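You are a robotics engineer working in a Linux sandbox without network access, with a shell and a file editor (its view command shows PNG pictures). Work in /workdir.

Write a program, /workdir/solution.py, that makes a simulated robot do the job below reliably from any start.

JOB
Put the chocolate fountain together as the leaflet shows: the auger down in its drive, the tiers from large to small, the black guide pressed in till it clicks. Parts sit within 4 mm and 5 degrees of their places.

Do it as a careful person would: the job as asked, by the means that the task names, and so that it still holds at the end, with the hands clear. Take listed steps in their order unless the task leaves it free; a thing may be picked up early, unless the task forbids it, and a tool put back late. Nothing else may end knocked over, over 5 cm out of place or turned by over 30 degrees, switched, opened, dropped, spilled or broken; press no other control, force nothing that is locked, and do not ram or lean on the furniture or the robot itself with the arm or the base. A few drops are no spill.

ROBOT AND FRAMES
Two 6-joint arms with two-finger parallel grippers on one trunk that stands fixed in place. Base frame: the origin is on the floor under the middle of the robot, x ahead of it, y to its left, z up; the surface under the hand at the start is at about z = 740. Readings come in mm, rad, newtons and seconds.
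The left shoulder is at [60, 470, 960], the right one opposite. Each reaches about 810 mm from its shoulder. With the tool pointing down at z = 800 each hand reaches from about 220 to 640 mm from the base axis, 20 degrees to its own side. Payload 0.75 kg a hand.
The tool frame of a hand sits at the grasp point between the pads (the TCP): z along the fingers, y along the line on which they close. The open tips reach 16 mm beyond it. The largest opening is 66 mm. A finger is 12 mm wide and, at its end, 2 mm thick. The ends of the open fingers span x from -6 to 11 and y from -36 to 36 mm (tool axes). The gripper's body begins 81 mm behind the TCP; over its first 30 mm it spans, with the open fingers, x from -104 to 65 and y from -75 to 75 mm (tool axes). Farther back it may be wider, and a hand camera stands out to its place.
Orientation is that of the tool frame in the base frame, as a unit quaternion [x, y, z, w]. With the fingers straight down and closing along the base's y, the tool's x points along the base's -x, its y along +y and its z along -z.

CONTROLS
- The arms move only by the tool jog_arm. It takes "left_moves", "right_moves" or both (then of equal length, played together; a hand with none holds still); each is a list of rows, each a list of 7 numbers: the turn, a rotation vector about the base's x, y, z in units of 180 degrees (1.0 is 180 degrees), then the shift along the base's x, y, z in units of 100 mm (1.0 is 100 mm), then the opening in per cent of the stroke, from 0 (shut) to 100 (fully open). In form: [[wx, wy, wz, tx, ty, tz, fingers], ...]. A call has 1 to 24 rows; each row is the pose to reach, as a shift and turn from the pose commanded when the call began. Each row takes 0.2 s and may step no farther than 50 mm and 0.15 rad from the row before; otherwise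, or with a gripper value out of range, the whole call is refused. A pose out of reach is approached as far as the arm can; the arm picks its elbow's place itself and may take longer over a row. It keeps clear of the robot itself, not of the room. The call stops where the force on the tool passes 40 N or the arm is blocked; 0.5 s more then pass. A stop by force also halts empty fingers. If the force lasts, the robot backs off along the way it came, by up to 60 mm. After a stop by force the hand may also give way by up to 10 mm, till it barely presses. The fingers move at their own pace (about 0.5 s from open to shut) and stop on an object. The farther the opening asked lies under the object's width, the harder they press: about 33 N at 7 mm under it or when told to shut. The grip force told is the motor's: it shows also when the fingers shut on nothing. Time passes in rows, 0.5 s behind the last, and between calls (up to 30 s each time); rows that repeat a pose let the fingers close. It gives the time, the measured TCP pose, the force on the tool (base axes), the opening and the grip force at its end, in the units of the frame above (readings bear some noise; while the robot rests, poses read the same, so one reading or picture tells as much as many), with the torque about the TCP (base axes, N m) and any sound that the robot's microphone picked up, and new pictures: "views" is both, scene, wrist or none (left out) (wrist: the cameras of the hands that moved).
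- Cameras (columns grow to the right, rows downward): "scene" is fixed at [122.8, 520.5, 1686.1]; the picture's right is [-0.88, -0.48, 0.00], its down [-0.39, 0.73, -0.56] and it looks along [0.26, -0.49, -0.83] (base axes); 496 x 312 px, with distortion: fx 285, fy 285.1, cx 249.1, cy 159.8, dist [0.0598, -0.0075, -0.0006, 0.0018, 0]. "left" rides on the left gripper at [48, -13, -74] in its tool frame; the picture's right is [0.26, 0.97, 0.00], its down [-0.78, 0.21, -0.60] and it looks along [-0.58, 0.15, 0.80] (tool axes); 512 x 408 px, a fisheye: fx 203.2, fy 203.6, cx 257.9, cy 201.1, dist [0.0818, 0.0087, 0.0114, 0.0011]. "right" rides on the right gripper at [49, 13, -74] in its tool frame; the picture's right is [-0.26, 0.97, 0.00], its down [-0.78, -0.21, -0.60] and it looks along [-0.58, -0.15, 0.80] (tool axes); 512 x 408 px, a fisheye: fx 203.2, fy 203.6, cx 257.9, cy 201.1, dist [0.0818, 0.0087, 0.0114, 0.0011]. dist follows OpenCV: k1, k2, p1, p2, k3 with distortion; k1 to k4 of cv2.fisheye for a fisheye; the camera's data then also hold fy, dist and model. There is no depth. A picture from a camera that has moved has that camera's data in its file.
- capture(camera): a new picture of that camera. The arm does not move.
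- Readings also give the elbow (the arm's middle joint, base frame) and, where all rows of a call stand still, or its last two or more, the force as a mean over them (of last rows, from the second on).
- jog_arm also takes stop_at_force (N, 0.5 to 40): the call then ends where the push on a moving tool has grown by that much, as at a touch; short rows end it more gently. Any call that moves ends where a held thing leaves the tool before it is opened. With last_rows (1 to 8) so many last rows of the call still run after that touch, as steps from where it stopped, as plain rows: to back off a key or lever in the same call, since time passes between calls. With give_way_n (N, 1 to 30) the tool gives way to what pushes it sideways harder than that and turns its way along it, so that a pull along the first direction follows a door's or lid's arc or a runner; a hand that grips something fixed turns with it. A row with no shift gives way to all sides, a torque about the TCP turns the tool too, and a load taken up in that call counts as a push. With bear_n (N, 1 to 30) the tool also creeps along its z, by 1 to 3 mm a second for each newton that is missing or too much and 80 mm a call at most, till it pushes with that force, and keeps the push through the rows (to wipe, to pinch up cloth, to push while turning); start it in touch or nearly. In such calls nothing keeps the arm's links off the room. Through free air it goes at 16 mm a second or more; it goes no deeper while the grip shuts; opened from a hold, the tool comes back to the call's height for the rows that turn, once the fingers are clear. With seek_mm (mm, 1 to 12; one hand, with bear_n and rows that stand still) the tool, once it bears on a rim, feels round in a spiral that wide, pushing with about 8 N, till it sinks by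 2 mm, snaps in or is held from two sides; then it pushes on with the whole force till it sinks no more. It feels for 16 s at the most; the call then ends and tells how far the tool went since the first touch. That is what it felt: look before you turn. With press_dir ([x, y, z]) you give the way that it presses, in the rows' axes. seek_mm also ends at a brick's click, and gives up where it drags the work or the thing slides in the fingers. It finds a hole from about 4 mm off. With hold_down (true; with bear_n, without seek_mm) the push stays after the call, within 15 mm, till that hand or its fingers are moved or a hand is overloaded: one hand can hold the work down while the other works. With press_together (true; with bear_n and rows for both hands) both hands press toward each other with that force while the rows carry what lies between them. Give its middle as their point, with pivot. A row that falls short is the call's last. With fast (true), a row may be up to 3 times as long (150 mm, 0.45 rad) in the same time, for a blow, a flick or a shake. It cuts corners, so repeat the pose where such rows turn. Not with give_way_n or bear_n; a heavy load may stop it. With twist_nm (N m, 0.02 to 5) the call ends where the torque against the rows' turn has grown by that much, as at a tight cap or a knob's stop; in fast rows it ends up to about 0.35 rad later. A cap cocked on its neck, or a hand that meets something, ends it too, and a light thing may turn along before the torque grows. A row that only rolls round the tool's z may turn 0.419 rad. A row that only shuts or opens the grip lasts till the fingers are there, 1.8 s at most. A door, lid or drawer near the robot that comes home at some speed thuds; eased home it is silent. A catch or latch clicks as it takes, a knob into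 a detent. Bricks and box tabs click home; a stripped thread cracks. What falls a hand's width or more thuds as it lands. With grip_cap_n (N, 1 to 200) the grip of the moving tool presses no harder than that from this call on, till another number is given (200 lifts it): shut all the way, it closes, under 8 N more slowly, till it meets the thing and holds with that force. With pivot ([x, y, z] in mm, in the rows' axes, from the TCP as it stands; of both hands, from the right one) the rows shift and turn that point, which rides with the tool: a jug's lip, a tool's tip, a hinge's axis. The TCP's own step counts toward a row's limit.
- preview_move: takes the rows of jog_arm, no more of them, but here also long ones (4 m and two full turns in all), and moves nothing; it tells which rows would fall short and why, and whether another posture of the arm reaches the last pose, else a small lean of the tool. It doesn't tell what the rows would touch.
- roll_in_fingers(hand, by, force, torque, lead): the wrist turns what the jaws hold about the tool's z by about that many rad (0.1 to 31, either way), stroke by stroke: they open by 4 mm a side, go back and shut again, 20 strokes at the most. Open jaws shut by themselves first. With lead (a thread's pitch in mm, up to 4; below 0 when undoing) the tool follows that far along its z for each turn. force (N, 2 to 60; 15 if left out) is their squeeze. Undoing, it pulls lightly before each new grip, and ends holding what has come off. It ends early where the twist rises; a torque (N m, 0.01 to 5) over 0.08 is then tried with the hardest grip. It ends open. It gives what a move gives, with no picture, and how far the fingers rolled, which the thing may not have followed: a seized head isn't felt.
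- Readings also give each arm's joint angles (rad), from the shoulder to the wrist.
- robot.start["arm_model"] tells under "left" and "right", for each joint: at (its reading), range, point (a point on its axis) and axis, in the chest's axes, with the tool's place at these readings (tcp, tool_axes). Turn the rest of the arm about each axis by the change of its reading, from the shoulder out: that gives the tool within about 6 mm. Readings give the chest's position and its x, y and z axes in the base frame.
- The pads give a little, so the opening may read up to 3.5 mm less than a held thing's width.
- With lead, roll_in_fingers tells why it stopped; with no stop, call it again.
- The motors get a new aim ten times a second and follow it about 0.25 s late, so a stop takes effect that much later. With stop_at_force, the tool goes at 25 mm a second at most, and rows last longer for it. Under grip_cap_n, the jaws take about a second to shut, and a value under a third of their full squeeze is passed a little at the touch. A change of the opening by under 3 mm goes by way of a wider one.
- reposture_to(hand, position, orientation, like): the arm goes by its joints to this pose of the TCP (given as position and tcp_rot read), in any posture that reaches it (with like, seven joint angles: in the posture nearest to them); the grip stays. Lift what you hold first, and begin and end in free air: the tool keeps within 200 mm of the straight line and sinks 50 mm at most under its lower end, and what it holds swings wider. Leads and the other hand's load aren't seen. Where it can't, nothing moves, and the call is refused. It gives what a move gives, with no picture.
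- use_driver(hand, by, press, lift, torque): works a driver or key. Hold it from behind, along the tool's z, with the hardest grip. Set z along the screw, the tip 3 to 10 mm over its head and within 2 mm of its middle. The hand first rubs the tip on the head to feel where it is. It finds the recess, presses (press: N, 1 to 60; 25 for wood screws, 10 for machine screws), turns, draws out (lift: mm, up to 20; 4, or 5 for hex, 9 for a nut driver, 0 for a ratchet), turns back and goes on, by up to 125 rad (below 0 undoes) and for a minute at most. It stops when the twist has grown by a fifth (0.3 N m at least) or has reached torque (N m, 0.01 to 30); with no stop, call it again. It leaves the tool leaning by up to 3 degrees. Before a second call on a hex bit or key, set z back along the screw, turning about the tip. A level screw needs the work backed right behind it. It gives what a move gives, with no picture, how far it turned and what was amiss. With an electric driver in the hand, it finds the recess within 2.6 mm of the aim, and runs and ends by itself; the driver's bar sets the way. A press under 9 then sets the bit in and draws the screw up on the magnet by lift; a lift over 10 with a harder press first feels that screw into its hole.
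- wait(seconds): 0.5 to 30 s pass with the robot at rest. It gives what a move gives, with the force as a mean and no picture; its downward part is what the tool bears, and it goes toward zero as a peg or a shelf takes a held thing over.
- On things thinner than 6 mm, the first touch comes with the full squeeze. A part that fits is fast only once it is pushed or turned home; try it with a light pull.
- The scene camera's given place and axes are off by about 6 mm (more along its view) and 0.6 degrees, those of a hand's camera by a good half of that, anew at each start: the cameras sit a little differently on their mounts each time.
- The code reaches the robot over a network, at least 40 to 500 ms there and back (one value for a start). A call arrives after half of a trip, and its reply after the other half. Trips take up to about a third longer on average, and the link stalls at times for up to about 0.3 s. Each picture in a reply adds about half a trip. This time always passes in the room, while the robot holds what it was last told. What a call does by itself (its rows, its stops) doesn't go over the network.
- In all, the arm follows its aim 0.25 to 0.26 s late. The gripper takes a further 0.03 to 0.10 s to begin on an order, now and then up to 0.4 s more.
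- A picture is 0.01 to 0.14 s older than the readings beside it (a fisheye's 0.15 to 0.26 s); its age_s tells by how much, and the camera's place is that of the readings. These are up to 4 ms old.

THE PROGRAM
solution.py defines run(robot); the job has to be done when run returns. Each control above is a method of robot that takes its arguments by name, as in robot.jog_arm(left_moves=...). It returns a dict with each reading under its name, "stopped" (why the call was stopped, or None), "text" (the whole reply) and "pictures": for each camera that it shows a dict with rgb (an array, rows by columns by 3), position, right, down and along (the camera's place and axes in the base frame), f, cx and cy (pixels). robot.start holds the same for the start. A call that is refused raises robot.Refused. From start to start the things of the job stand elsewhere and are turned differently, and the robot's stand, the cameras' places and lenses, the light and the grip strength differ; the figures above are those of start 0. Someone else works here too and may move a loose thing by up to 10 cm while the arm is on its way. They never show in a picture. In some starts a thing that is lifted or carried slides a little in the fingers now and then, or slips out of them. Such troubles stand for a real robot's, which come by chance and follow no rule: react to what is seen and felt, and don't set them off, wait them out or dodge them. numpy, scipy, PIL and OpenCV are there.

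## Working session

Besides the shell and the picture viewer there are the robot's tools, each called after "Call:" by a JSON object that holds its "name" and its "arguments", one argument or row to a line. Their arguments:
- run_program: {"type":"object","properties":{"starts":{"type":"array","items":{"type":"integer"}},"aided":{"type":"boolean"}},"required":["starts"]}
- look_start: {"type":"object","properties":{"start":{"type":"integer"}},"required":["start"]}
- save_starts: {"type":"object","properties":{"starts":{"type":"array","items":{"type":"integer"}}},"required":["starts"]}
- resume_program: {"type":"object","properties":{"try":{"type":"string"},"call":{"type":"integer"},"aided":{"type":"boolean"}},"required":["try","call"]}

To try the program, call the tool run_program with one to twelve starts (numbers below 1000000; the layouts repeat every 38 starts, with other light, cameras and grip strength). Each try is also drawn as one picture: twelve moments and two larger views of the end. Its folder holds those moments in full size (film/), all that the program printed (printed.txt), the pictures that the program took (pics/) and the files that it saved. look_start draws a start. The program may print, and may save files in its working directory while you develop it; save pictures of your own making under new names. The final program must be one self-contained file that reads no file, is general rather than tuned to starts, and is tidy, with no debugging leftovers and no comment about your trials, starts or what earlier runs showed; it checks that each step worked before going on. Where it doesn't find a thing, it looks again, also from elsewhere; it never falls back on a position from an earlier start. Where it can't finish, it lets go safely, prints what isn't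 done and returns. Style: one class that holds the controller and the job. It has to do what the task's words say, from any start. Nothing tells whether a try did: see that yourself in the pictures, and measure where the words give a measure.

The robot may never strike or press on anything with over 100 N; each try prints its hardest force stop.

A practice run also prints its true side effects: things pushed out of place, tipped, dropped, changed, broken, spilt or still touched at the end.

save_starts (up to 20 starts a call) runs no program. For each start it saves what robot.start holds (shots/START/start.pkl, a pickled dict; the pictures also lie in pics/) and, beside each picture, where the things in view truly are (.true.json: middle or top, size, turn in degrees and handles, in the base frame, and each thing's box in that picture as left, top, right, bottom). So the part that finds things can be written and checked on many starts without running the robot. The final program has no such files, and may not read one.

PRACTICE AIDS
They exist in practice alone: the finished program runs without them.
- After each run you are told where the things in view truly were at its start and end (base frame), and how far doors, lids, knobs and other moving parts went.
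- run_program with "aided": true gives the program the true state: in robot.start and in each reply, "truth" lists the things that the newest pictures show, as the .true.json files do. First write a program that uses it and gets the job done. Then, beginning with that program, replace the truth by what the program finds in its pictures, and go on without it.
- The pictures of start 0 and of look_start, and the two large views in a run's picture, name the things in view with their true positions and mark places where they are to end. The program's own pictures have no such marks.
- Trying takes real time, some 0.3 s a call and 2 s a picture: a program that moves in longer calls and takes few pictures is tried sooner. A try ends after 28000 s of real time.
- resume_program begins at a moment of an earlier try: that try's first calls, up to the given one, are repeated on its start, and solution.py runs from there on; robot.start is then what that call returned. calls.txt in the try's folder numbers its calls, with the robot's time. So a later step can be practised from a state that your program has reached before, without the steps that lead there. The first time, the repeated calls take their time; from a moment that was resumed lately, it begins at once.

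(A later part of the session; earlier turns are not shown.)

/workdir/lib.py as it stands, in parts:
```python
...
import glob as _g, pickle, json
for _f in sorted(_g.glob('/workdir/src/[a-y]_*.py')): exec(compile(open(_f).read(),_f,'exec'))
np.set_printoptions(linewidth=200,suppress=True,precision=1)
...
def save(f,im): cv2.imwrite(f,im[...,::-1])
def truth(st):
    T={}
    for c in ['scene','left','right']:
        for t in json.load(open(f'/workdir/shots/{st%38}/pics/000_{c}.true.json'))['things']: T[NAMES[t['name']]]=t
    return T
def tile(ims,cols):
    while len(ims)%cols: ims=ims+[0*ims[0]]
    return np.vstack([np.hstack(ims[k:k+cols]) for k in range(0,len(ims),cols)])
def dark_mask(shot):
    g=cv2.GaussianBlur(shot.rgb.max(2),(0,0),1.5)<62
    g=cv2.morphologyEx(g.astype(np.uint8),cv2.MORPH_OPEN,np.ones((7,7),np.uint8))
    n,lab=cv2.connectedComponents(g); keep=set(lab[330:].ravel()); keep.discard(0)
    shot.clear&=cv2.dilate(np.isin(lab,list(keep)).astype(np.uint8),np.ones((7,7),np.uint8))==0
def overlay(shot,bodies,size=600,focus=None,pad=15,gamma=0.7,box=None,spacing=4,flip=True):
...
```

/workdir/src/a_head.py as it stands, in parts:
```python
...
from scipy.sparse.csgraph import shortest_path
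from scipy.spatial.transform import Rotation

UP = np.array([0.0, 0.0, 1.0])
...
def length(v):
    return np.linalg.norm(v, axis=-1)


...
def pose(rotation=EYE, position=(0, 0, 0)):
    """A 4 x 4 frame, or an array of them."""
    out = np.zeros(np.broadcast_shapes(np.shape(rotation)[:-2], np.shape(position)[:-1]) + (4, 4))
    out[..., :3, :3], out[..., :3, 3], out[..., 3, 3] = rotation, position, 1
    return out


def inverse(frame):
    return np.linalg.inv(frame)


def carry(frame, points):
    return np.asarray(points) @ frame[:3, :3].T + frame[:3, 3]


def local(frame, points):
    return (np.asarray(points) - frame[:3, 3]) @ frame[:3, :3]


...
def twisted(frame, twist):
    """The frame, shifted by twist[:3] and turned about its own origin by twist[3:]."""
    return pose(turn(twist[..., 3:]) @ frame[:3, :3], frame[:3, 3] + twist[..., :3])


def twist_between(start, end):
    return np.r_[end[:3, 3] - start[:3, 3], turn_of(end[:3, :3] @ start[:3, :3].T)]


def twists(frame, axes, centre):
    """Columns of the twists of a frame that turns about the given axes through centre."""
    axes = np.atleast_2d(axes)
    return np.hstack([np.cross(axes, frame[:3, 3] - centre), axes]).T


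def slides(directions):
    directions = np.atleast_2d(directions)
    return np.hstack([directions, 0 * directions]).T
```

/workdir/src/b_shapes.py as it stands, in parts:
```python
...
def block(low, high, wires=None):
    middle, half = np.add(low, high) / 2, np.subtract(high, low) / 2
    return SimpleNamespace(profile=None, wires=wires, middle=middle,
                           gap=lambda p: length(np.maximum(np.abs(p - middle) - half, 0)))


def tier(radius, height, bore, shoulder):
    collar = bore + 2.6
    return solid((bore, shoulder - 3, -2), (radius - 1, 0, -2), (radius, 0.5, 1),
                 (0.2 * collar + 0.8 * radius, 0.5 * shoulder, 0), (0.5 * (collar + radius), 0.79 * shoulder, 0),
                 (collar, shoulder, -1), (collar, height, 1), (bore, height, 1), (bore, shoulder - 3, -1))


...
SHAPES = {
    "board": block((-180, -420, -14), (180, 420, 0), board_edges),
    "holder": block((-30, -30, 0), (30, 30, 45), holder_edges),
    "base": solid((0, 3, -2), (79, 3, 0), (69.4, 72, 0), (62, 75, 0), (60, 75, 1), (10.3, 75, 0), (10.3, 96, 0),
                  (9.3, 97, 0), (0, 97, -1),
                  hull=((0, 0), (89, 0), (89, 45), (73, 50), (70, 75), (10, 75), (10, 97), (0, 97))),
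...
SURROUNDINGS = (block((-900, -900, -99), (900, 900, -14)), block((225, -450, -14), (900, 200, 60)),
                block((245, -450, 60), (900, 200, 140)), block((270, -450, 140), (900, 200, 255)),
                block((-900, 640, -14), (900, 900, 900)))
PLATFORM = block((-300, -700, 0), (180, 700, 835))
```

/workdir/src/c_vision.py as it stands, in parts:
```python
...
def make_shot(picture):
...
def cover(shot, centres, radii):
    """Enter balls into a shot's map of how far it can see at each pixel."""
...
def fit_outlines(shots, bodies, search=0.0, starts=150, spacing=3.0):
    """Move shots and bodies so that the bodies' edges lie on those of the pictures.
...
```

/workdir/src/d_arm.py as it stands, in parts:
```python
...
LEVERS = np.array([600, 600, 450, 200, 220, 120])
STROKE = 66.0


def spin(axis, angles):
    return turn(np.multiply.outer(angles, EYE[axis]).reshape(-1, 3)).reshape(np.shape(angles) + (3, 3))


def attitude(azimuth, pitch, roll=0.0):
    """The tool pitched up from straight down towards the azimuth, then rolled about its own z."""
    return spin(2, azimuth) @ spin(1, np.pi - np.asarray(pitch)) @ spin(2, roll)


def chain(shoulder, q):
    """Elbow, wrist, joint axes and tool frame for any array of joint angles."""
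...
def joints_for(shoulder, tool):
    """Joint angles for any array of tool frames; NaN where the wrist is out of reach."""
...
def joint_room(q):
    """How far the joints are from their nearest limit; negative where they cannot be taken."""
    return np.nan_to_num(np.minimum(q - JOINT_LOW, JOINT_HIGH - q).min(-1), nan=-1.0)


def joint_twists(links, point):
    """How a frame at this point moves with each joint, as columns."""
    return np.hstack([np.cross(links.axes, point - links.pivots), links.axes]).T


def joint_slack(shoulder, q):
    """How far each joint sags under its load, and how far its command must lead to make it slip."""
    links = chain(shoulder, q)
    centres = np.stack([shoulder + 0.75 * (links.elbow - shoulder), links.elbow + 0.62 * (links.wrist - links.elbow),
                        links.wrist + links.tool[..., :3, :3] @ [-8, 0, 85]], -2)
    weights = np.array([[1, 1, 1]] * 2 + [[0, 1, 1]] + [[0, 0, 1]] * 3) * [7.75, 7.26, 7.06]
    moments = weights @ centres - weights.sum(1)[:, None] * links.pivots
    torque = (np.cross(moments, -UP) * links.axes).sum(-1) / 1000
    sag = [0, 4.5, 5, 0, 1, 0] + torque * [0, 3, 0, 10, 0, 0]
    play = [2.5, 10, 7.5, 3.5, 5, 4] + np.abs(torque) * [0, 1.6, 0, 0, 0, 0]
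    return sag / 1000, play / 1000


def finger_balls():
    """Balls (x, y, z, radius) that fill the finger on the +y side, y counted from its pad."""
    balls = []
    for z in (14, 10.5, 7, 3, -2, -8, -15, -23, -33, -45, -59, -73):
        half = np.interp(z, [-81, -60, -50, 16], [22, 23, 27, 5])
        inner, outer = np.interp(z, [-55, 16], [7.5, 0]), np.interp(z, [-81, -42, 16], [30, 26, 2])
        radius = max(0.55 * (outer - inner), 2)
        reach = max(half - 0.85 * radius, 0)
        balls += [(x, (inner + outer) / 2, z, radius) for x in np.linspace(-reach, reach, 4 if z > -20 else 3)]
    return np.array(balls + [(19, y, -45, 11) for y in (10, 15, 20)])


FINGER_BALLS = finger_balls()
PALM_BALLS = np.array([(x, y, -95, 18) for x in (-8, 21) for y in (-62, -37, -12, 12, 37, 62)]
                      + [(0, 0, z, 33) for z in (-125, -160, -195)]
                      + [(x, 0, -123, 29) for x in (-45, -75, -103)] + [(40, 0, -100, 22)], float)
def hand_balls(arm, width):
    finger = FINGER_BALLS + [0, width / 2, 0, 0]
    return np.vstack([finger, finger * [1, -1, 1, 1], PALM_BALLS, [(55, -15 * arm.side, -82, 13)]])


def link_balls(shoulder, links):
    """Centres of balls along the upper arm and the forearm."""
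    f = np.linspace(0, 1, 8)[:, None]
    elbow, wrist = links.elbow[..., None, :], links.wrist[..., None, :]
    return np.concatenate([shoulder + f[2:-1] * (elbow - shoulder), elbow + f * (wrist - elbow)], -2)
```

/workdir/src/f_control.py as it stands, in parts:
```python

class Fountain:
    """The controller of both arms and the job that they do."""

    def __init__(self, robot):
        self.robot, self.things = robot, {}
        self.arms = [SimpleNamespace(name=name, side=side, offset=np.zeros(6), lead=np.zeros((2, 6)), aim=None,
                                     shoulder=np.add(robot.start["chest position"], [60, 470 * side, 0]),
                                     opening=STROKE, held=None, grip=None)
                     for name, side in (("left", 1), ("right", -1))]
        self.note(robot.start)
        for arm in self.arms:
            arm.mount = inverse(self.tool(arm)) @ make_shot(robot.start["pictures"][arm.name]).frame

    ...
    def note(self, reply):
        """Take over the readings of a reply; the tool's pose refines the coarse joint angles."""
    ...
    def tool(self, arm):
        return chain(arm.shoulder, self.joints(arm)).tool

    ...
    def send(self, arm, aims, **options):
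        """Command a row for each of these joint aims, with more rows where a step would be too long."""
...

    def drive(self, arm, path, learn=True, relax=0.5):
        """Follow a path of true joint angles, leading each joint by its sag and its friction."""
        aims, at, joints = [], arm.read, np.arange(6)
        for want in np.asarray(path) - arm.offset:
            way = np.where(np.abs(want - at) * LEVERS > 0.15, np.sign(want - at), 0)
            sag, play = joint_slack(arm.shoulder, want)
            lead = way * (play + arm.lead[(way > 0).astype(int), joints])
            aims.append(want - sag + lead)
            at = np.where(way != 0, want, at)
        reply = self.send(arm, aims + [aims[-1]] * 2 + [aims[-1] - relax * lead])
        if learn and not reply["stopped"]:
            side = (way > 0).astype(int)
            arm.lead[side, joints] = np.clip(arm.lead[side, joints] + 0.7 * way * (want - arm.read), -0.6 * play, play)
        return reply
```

```bash
cd /workdir && python - <<'E'
s=open('src/d_arm.py').read()
s=s.replace("balls += [(x, (inner + outer) / 2, z, radius) for x in","balls += [(3 + x, (inner + outer) / 2, z - 1, radius) for x in").replace("(19, y, -45, 11)","(21, y, -47, 11)")
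s=s.replace('''FINGER_BALLS = finger_balls()
''','''FINGER_BALLS = finger_balls()
FINGER_EDGES = np.array([[(0.7, -1.3, 9.3), (-20.6, 4.6, -48.6)], [(9.1, 0.4, 15.6), (15.9, 14.3, -17.4)]])
''')
s=s.replace('''def link_balls(shoulder, links):
    """Centres of balls along the upper arm and the forearm."""
    f = np.linspace(0, 1, 8)[:, None]
    elbow, wrist = links.elbow[..., None, :], links.wrist[..., None, :]
    return np.concatenate([shoulder + f[2:-1] * (elbow - shoulder), elbow + f * (wrist - elbow)], -2)
''','''def arm_balls(arm, q, width, load=None):
    """Centres and radii of balls that fill the arm at any array of joint angles, with those of a load."""
    links, f = chain(arm.shoulder, q), np.linspace(0, 1, 8)[:, None]
    hand = hand_balls(arm, width) if load is None else np.vstack([hand_balls(arm, width), load])
    elbow, wrist = links.elbow[..., None, :], links.wrist[..., None, :]
    centres = [arm.shoulder + f[3:-1] * (elbow - arm.shoulder), elbow + f * (wrist - elbow),
               hand[:, :3] @ np.swapaxes(links.tool[..., :3, :3], -1, -2) + links.tool[..., None, :3, 3]]
    return np.concatenate(centres, -2), np.r_[[45] * 5, [36] * 7, hand[:, 3]]


def load_balls(shape, grip):
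    return np.c_[carry(grip, shape.balls[:, :3]), shape.balls[:, 3]]
''')
s=s.replace("[0, 4.5, 5, 0, 1, 0]","[0, 4.5, 7, 0, 2, 0]").replace("[2.5, 10, 7.5, 3.5, 5, 4]","[2.3, 10, 6, 2.5, 4.5, 3.5]")
open('src/d_arm.py','w').write(s)
s=open('src/a_head.py').read()
s=s.replace("from scipy.spatial.transform","from scipy.spatial import cKDTree\nfrom scipy.spatial.transform")
open('src/a_head.py','w').write(s)
s=open('src/f_control.py').read()
s=s[:s.index("    def drive(")]
s=s.replace("self.robot, self.things = robot, {}","self.robot, self.things, self.random = robot, {}, np.random.default_rng(0)")
s=s.replace('''class Fountain:''','''class Trouble(Exception):
    """A step that did not go as planned."""


class Fountain:''')
s+='''    def drive(self, arm, path, learn=True, **options):
        """Follow a path of true joint angles, leading each joint by its sag and its friction."""
        aims, at, joints = [], arm.read, np.arange(6)
        for want in np.asarray(path) - arm.offset:
            way = np.where(np.abs(want - at) * LEVERS > 0.25, np.sign(want - at), 0)
            sag, play = joint_slack(arm.shoulder, want)
            side = (way > 0).astype(int)
            lead = way * (play + arm.lead[side, joints])
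            aims.append(want - sag + lead)
            at = np.where(way != 0, want, at)
        reply = self.send(arm, aims + [aims[-1]] * 2 + [aims[-1] - 0.6 * lead], **options)
        if reply["stopped"]:
            raise Trouble(f"the {arm.name} arm was stopped: {reply['stopped']}")
        if learn:
            miss = np.clip(way * (want - arm.read), -0.008, 0.008)
            arm.lead[side, joints] = np.clip(arm.lead[side, joints] + 0.3 * miss, -0.008, 0.012)

    def line(self, arm, goal, step=20.0, learn=True):
        """Move the tool straight to the goal frame."""
        start = self.tool(arm)
        twist = twist_between(start, goal)
        shares = eased(max(length(twist[:3]), 250 * length(twist[3:])) / step)
        path = joints_for(arm.shoulder, twisted(start, shares * twist))
        if joint_room(path).min() < -0.12 or np.abs(np.diff(np.vstack([self.joints(arm), path]), axis=0)).max() > 1:
            raise Trouble(f"the {arm.name} arm cannot follow a straight line there")
        self.drive(arm, path, learn)

    def settle(self, arm, goal, point=np.zeros(3), within=1.0, tries=5):
        """Bring a point that rides with the tool to where the goal frame puts it, by small turns of the joints."""
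        for _ in range(tries):
            links = chain(arm.shoulder, self.joints(arm))
            here = carry(links.tool, point)
            miss = np.r_[carry(goal, point) - here, twist_between(links.tool, goal)[3:]]
            if length(miss[:3]) < within and length(miss[3:]) < 0.02:
                break
            weights = np.array([1, 1, 1, 25, 25, 25]) * (1 if length(miss[3:]) < 0.02 else np.repeat([1, 6], 3))
            slope = weights[:, None] * joint_twists(links, here)
            turns = np.linalg.solve(slope.T @ slope + 1500 * np.eye(6), slope.T @ (weights * miss))
            self.drive(arm, [self.joints(arm) + turns])

    def set_fingers(self, arm, opening, **options):
        arm.opening = float(np.clip(opening, 0, STROKE))
        self.send(arm, [arm.aim if arm.aim is not None else arm.read] * 3, **options)

    # ------------------------------------------------------------ keeping clear

    def load(self, arm):
        return None if arm.held is None else load_balls(self.things[arm.held].shape, arm.grip)

    def clearance(self, arm, q, width, load=None, skip=(), others=True):
        """The least gap between the arm and everything else, for any array of joint angles."""
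        centres, radii = arm_balls(arm, np.nan_to_num(q), width, load)
        board = local(self.things["board"].frame, centres)
        gaps = np.min([PLATFORM.gap(centres)] + [shape.gap(board) for shape in SURROUNDINGS], 0)
        for name, thing in self.things.items():
            if name not in skip and all(name != a.held for a in self.arms):
                gaps = np.minimum(gaps, thing.shape.gap(local(thing.frame, centres)))
        if others:
            other = self.other(arm)
            places, sizes = arm_balls(other, self.joints(other), other.width, self.load(other))
            distances, nearest = cKDTree(places).query(centres, k=3, distance_upper_bound=150)
            gaps = np.minimum(gaps, (distances - np.r_[sizes, 0][nearest]).min(-1) - 8)
        return np.where(joint_room(q) > -0.12, (gaps - radii).min(-1), -99)

    def route(self, arm, goal, margin=25.0):
        """Corners of a path in joint space that keeps clear of everything and keeps a held part upright."""
        start, width, load = self.joints(arm), max(arm.width, 0), self.load(arm)
        first, last = chain(arm.shoulder, [start, goal]).tool
        end_gaps = np.minimum(self.clearance(arm, [start, goal], width, load), margin) - 2

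        def passable(a, b):
            path = np.linspace(a, b, int(length((b - a) * LEVERS) / 18) + 3)
            tools = chain(arm.shoulder, path).tool
            need = np.minimum(end_gaps[0] + 0.2 * length(tools[:, :3, 3] - first[:3, 3]),
                              end_gaps[1] + 0.2 * length(tools[:, :3, 3] - last[:3, 3]))
            upright = np.maximum(tools[:, 2, :3] @ first[2, :3], tools[:, 2, :3] @ last[2, :3]).min()
            level = load is None or upright > min(0.93, np.sqrt(0.5 + 0.5 * first[2, :3] @ last[2, :3]) - 0.03)
            return level and (self.clearance(arm, path, width, load) >= np.minimum(need, margin)).all()

        for count, spread in ((60, 50), (150, 90), (400, 130)):
            shares = np.clip(self.random.uniform(-0.3, 1.3, (count, 1)), 0, 1)
            tools = twisted(first, shares * twist_between(first, last))
            shifts = spread * (self.random.normal(size=(count, 3)) + [-0.3, 0, 1.2])
            nodes = joints_for(arm.shoulder, pose(spin(2, self.random.normal(size=count) * spread / 200)
                                                  @ tools[:, :3, :3], tools[:, :3, 3] + shifts))
            nodes = nodes[joint_room(nodes) > 0.05]
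            nodes = np.vstack([start, goal, nodes[self.clearance(arm, nodes, width, load) > margin + 5]])
            costs, checked = length((nodes[:, None] - nodes) * LEVERS) + 40, set()
            for _ in range(2 * count):
                before = shortest_path(costs, indices=1, return_predecessors=True, method="D")[1]
                if before[0] < 0:
                    break
                order = [0]
                while order[-1] != 1:
                    order.append(before[order[-1]])
                for a, b in zip(order, order[1:]):
                    if (a, b) not in checked and not passable(nodes[a], nodes[b]):
                        costs[a, b] = costs[b, a] = 0
                        break
                    checked.add((a, b))
                else:
                    return nodes[order]
        raise Trouble(f"no free way for the {arm.name} arm")

    def travel(self, arm, goal):
        corners = self.route(arm, goal)
        step = 42 if arm.held is None else 32
        self.drive(arm, np.vstack([a + (b - a) * eased(length((b - a) * LEVERS) / step)
                                   for a, b in zip(corners, corners[1:])]))
'''
open('src/f_control.py','w').write(s)
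s=open('src/a_head.py').read()
s+='''

def eased(steps):
    """A column of shares up to 1 that starts and ends gently and takes about so many full steps."""
    gaps = np.r_[0.3, 0.7, np.ones(max(int(np.ceil(steps)) - 2, 0)), 0.7, 0.3] if steps > 1 else np.ones(1)
    return (np.cumsum(gaps) / gaps.sum())[:, None]
'''
open('src/a_head.py','w').write(s)
E
cat > src/g_seeing.py <<'E'

    # ------------------------------------------------------------ looking

    def calibrate_mount(self, arm):
        """Find where the camera really sits on the hand, from the edges of the open fingers."""
        shot = make_shot(self.robot.start["pictures"][arm.name])
        shot.frame, shot.free = arm.mount, {"mount": np.diag([3, 3, 3, 0.004, 0.004, 0.004])}
        edges = FINGER_EDGES + [0, arm.width / 2, 0]
        fingers = body(block((0, 0, 0), (0, 0, 0), lambda eye: np.vstack([edges, edges * [1, -1, 1]])), pose())
        fit_outlines([shot], [fingers], 22, 200)
        if fingers.support > 0.7:
            arm.mount = shot.frame

    def shoot(self, arm):
        shot = make_shot(self.robot.capture(camera=arm.name)["pictures"][arm.name])
        shot.arm, shot.read, shot.frame = arm, arm.read, self.tool(arm) @ arm.mount
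        for each in self.arms:
            cover(shot, *arm_balls(each, self.joints(each), each.width))
        cover(shot, carry(self.tool(arm), [(24, y, -95) for y in range(-72, 73, 6)]), np.full(25, 12.0))
        return shot

    def photograph(self, *arms):
        self.note(self.robot.wait(seconds=0.5))
        return [self.shoot(arm) for arm in arms]

    def measure(self, shots, doubts, search=8.0, drift=1.0):
        """Fit the arms' joint offsets, and the things named in doubts (mm across, mm up, rad), to the shots."""
        sigma = drift * JOINT_DOUBT
        for number, shot in enumerate(shots):
            links = chain(shot.arm.shoulder, shot.read + shot.arm.offset)
            shot.frame = links.tool @ shot.arm.mount
            shot.free = {shot.arm.name: joint_twists(links, shot.frame[:3, 3]) * sigma,
                         number: np.diag([0.4, 0.4, 0.4, 0.002, 0.002, 0.002])}
        for name, thing in self.things.items():
            across, up, lean = doubts.get(name, (0.7, 0.3, 0))
            thing.free, centre = {}, carry(thing.frame, thing.shape.middle)
            for arm in self.arms:
                if arm.held == name:
                    links = chain(arm.shoulder, self.joints(arm))
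                    thing.frame, centre = links.tool @ arm.grip, links.tool[:3, 3]
                    thing.free[arm.name] = joint_twists(links, thing.frame[:3, 3]) * sigma
            tilts = [UP] if thing.shape.profile is None else thing.frame[:3, :2].T
            thing.free[name] = np.c_[slides(np.diag([across, across, up])), lean * twists(thing.frame, tilts, centre)]
        before = {name: thing.frame for name, thing in self.things.items()}
        result = fit_outlines(shots, list(self.things.values()), search)
        for name, thing in self.things.items():
            thing.seen = thing.frame
            if name not in doubts:
                thing.frame = before[name]
        for arm in self.arms:
            arm.offset = arm.offset + sigma * result.value.get(arm.name, 0)
            if arm.held:
                thing = self.things[arm.held]
                arm.grip = inverse(self.tool(arm)) @ thing.seen if arm.held in doubts else arm.grip
                thing.frame = self.tool(arm) @ arm.grip
        return result
E
python - <<'E'
s=open('/workdir/src/d_arm.py').read()
s=s.replace("STROKE = 66.0\n","JOINT_DOUBT = np.array([0.003, 0.004, 0.004, 0.008, 0.008, 0.008])\nSTROKE = 66.0\n")
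open('/workdir/src/d_arm.py','w').write(s)
s=open('/workdir/src/b_shapes.py').read()
s=s.replace('''def tier(''','''def body(shape, frame):
    return SimpleNamespace(shape=shape, frame=frame, free={}, support=0.0, count=0)


def tier(''')
open('/workdir/src/b_shapes.py','w').write(s)
s=open('/workdir/lib.py').read()
s=s.replace("for _f in sorted(_g.glob('/workdir/src/[a-y]_*.py')): exec(compile(open(_f).read(),_f,'exec'))","_src=''.join(open(_f).read() for _f in sorted(_g.glob('/workdir/src/[a-z]_*.py')))\nimport linecache as _lc; _lc.cache['<src>']=(len(_src),None,_src.splitlines(True),'<src>')\nexec(compile(_src,'<src>','exec'))")
s=s.replace("shot.clear&=cv2.dilate(np.isin(lab,list(keep)).astype(np.uint8),np.ones((7,7),np.uint8))==0","shot.depth*=cv2.dilate(np.isin(lab,list(keep)).astype(np.uint8),np.ones((7,7),np.uint8))==0")
s+='''
def true_frame(name,t):
    if name=='board': return pose(spin(2,np.radians(t['yaw']+90)),t['centre'][:2]+[754])
    return pose(spin(2,np.radians(t['yaw'])),t['centre'][:2]+[t['foot_top_z'][0]])
import os,re,copy,time
def start_number(): return int(re.search(r'start(\\d+)',os.getcwd()).group(1))
def freeze(things): return {n:(t.frame.copy(),getattr(t,'seen',t.frame).copy(),t.support,t.count) for n,t in things.items()}
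def thaw(d,seen=True):
    out={}
    for n,(f,s,sup,c) in d.items(): out[n]=body(SHAPES[n],s if seen else f); out[n].support=sup; out[n].count=c
    return out
def bare(shot):
    s=copy.copy(shot); s.arm=SimpleNamespace(**{k:v for k,v in vars(shot.arm).items()}); s.image=None; s.depth=np.minimum(shot.depth,6e4).astype(np.uint16); return s
def revive(s):
    s.image=cv2.GaussianBlur(np.sqrt(s.rgb.astype(np.float32)/255+0.02),(0,0),0.6); s.depth=s.depth.astype(np.float32); return s
'''
open('/workdir/lib.py','w').write(s)
E
cat > dev.py <<'E'
from lib import *
class Dev(Fountain):
    n=0
    def keep(s,shots,tag=''):
        pickle.dump(dict(tag=tag,shots=[bare(x) for x in shots],things=freeze(s.things),arms=s.arms),open('look%03d.pkl'%s.n,'wb')); s.n+=1
    def aided_survey(s):
        T=truth(start_number())
        s.things={n:body(SHAPES[n],true_frame(n,t)) for n,t in T.items() if n in SHAPES}
        shots=[]
        for arm in s.arms:
            s.calibrate_mount(arm)
        for arm in s.arms:
            y=s.things['board'].frame[1,3]; mine=[]
            for p,az,pitch in [((340,y+arm.side*150,1090),0,25),((400,y+arm.side*260,1060),-arm.side*35,35),((300,arm.side*380,1130),-arm.side*10,15)]:
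                s.travel(arm,joints_for(arm.shoulder,pose(attitude(np.radians(az),np.radians(pitch)),p)))
                mine+=s.photograph(arm)
                if len(mine)==1: s.measure(mine,{},45,4)
                else: s.measure(mine[-1:],{},20,2)
            s.measure(mine,{},8,4); s.keep(mine,'survey')
            print(arm.name,arm.offset*1e3,{n:round(t.support,2) for n,t in s.things.items()})
    def view(s,arm,focus,dist,elev,az=None,spread=180,roll=(0,np.pi/2,-np.pi/2,np.pi),lift=5):
        # best reachable pose whose camera looks at focus
        N=600; r=s.random
        A=np.radians((0 if az is None else az)+r.uniform(-spread,spread,N)); E=np.radians(elev+r.normal(size=N)*6); D=dist*np.exp(r.normal(size=N)*.15)
        R=attitude(A,np.pi/2-E,r.choice(roll,N)); eye=focus-D[:,None]*R[...,2]; R=R@spin(1,np.radians(lift))
        q=joints_for(arm.shoulder,pose(R,eye-R@arm.mount[:3,3]))
        ok=joint_room(q)>0.03; gap=s.clearance(arm,q,arm.width,s.load(arm))
        cost=np.abs(np.log(D/dist))*3+np.abs(E-np.radians(elev))*3+(0 if az is None else np.abs(A-np.radians(az))*2)+np.where(ok&(gap>22),0,1e3)
        k=np.argmin(cost)
        return q[k] if cost[k]<1e3 else None
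E
cat > solution.py <<'E'
import sys; sys.path.insert(0,'/workdir')
from dev import *
def run(robot):
    f=Dev(robot); f.aided_survey(); L,R=f.arms
    for arm,name,h,dist,views in [(R,'column',150,170,[(35,40),(10,70)]),(R,'column',50,170,[(25,20)]),(R,'column',185,130,[(65,40)]),(R,'auger',170,130,[(15,0),(50,60)]),(R,'auger',70,130,[(20,20),(35,80)]),
        (R,'large',20,140,[(20,60),(55,20)]),(R,'middle',20,125,[(20,60),(55,80)]),(L,'small',20,125,[(20,-60),(55,-20)]),(L,'crown',15,115,[(20,0),(40,-60),(75,-20)]),(L,'guide',15,115,[(20,-10),(40,-60),(75,-20)]),(L,'base',90,120,[(20,-20),(60,-40)]),(L,'basin',15,140,[(30,-20),(60,-40)])]:
        for elev,az in views:
            t=f.things[name]; q=f.view(arm,carry(t.frame,UP*h),dist,elev,az,60,roll=(0,np.pi/2,-np.pi/2))
            if q is None: print('no view',name,elev,az); continue
            try: f.travel(arm,q)
            except Trouble as e: print(name,e); continue
            s=f.photograph(arm); f.measure(s,{},12); f.keep(s,name)
        if name=='middle': f.travel(R,joints_for(R.shoulder,pose(attitude(0,.3),(300,-400,1130))))
    print(L.lead*1e3,R.lead*1e3)
E
```

```text
(no output)
```

Call:
{"name": "run_program", "arguments": {
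  "starts": [0],
  "aided": true
}}

```text
start 0: the program ran to its end; ended at 292 s after 111 calls; force stops 0; side effects: none; picture: runs/013_start0/film.png
truly, at the start (base frame, mm): fountain base middle [554.0, 87.0, 802.0], turned -89.0 degrees; fountain basin middle [559.0, 366.0, 773.0], turned 155.0 degrees; fountain column middle [656.0, -197.0, 846.0], turned -173.0 degrees; fountain auger middle [557.0, -228.0, 861.0], turned -89.0 degrees; large tier middle [398.0, -258.0, 775.0], turned 96.0 degrees; middle tier middle [349.0, 81.0, 772.0], turned -112.0 degrees; small tier middle [341.0, -101.0, 771.0], turned 159.0 degrees; fountain crown middle [355.0, 387.0, 768.0], turned 10.0 degrees; auger guide middle [372.0, 297.0, 771.0], turned -134.0 degrees; walnut serving board middle [474.0, 85.0, 747.0], turned -89.0 degrees; auger holder middle [557.0, -228.0, 776.0], turned -89.0 degrees
truly, at the end (base frame, mm): fountain base middle [554.0, 87.0, 802.0], turned -89.0 degrees; fountain basin middle [559.0, 366.0, 773.0], turned 155.0 degrees; fountain column middle [656.0, -197.0, 846.0], turned -173.0 degrees; fountain auger middle [557.0, -228.0, 861.0], turned -89.0 degrees; large tier middle [398.0, -258.0, 775.0], turned 96.0 degrees; middle tier middle [349.0, 81.0, 772.0], turned -112.0 degrees; small tier middle [341.0, -101.0, 771.0], turned 159.0 degrees; auger guide middle [372.0, 297.0, 771.0], turned -134.0 degrees; walnut serving board middle [474.0, 85.0, 747.0], turned -89.0 degrees; fountain leaflet middle [800.0, 33.0, 873.0], turned -90.0 degrees
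left [-11.    9.3  -6.6  27.3  -2.9 -12.8] {'base': 0.64, 'basin': 0.69, 'column': 0.44, 'auger': 0.59, 'large': 0.68, 'middle': 0.55, 'small': 0.58, 'crown': 0.74, 'guide': 0.54, 'board': 0.81, 'holder': 0.71}
right [  37.3   20.3  -22.  -104.4   17.3   21. ] {'base': 0.7, 'basin': 0.6, 'column': 0.58, 'auger': 0.54, 'large': 0.67, 'middle': 0.72, 'small': 0.6, 'crown': 0.8, 'guide': 0.73, 'board': 0.9, 'holder': 0.79}
column no free way for the right arm
[[ 0.4 -4.  -1.9  0.9 -6.4  2.1]
 [-0.1 -2.7  4.2 -1.5 -1.9  2.2]] [[-0.6 -1.7 -2.4 -0.9 -5.9 -1.7]
 [-0.7  2.6  2.8 -0.8 -1.2 -1.8]]
```

```bash
cd /workdir && cat > t1.py <<'E'
from lib import *
import glob,sys
ims=[]
for f in sorted(glob.glob('runs/013_start0/look*.pkl'))[2:]:
    d=load(f); B=thaw(d['things']); s=revive(d['shots'][0]); names=list(B)
    print(f[-7:-4],d['tag'],round(B[d['tag']].support,2),end='; ')
    ims.append(overlay(s,list(B.values()),500,focus=[names.index(d['tag'])],pad=10,spacing=6))
save('v/a.png',tile(ims[:12],4)); save('v/b.png',tile(ims[12:],4))
E
python t1.py
```

```text
002 column 0.46; 003 column 0.45; 004 column 0.57; 005 auger 0.7; 006 auger 0.33; 007 auger 0.57; 008 auger 0.55; 009 large 0.79; 010 large 0.67; 011 middle 0.67; 012 middle 0.7; 013 small 0.74; 014 small 0.65; 015 crown 0.7; 016 crown 0.77; 017 crown 0.79; 018 guide 0.73; 019 guide 0.68; 020 guide 0.69; 021 base 0.76; 022 base 0.81; 023 basin 0.65; 024 basin 0.66; 
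```

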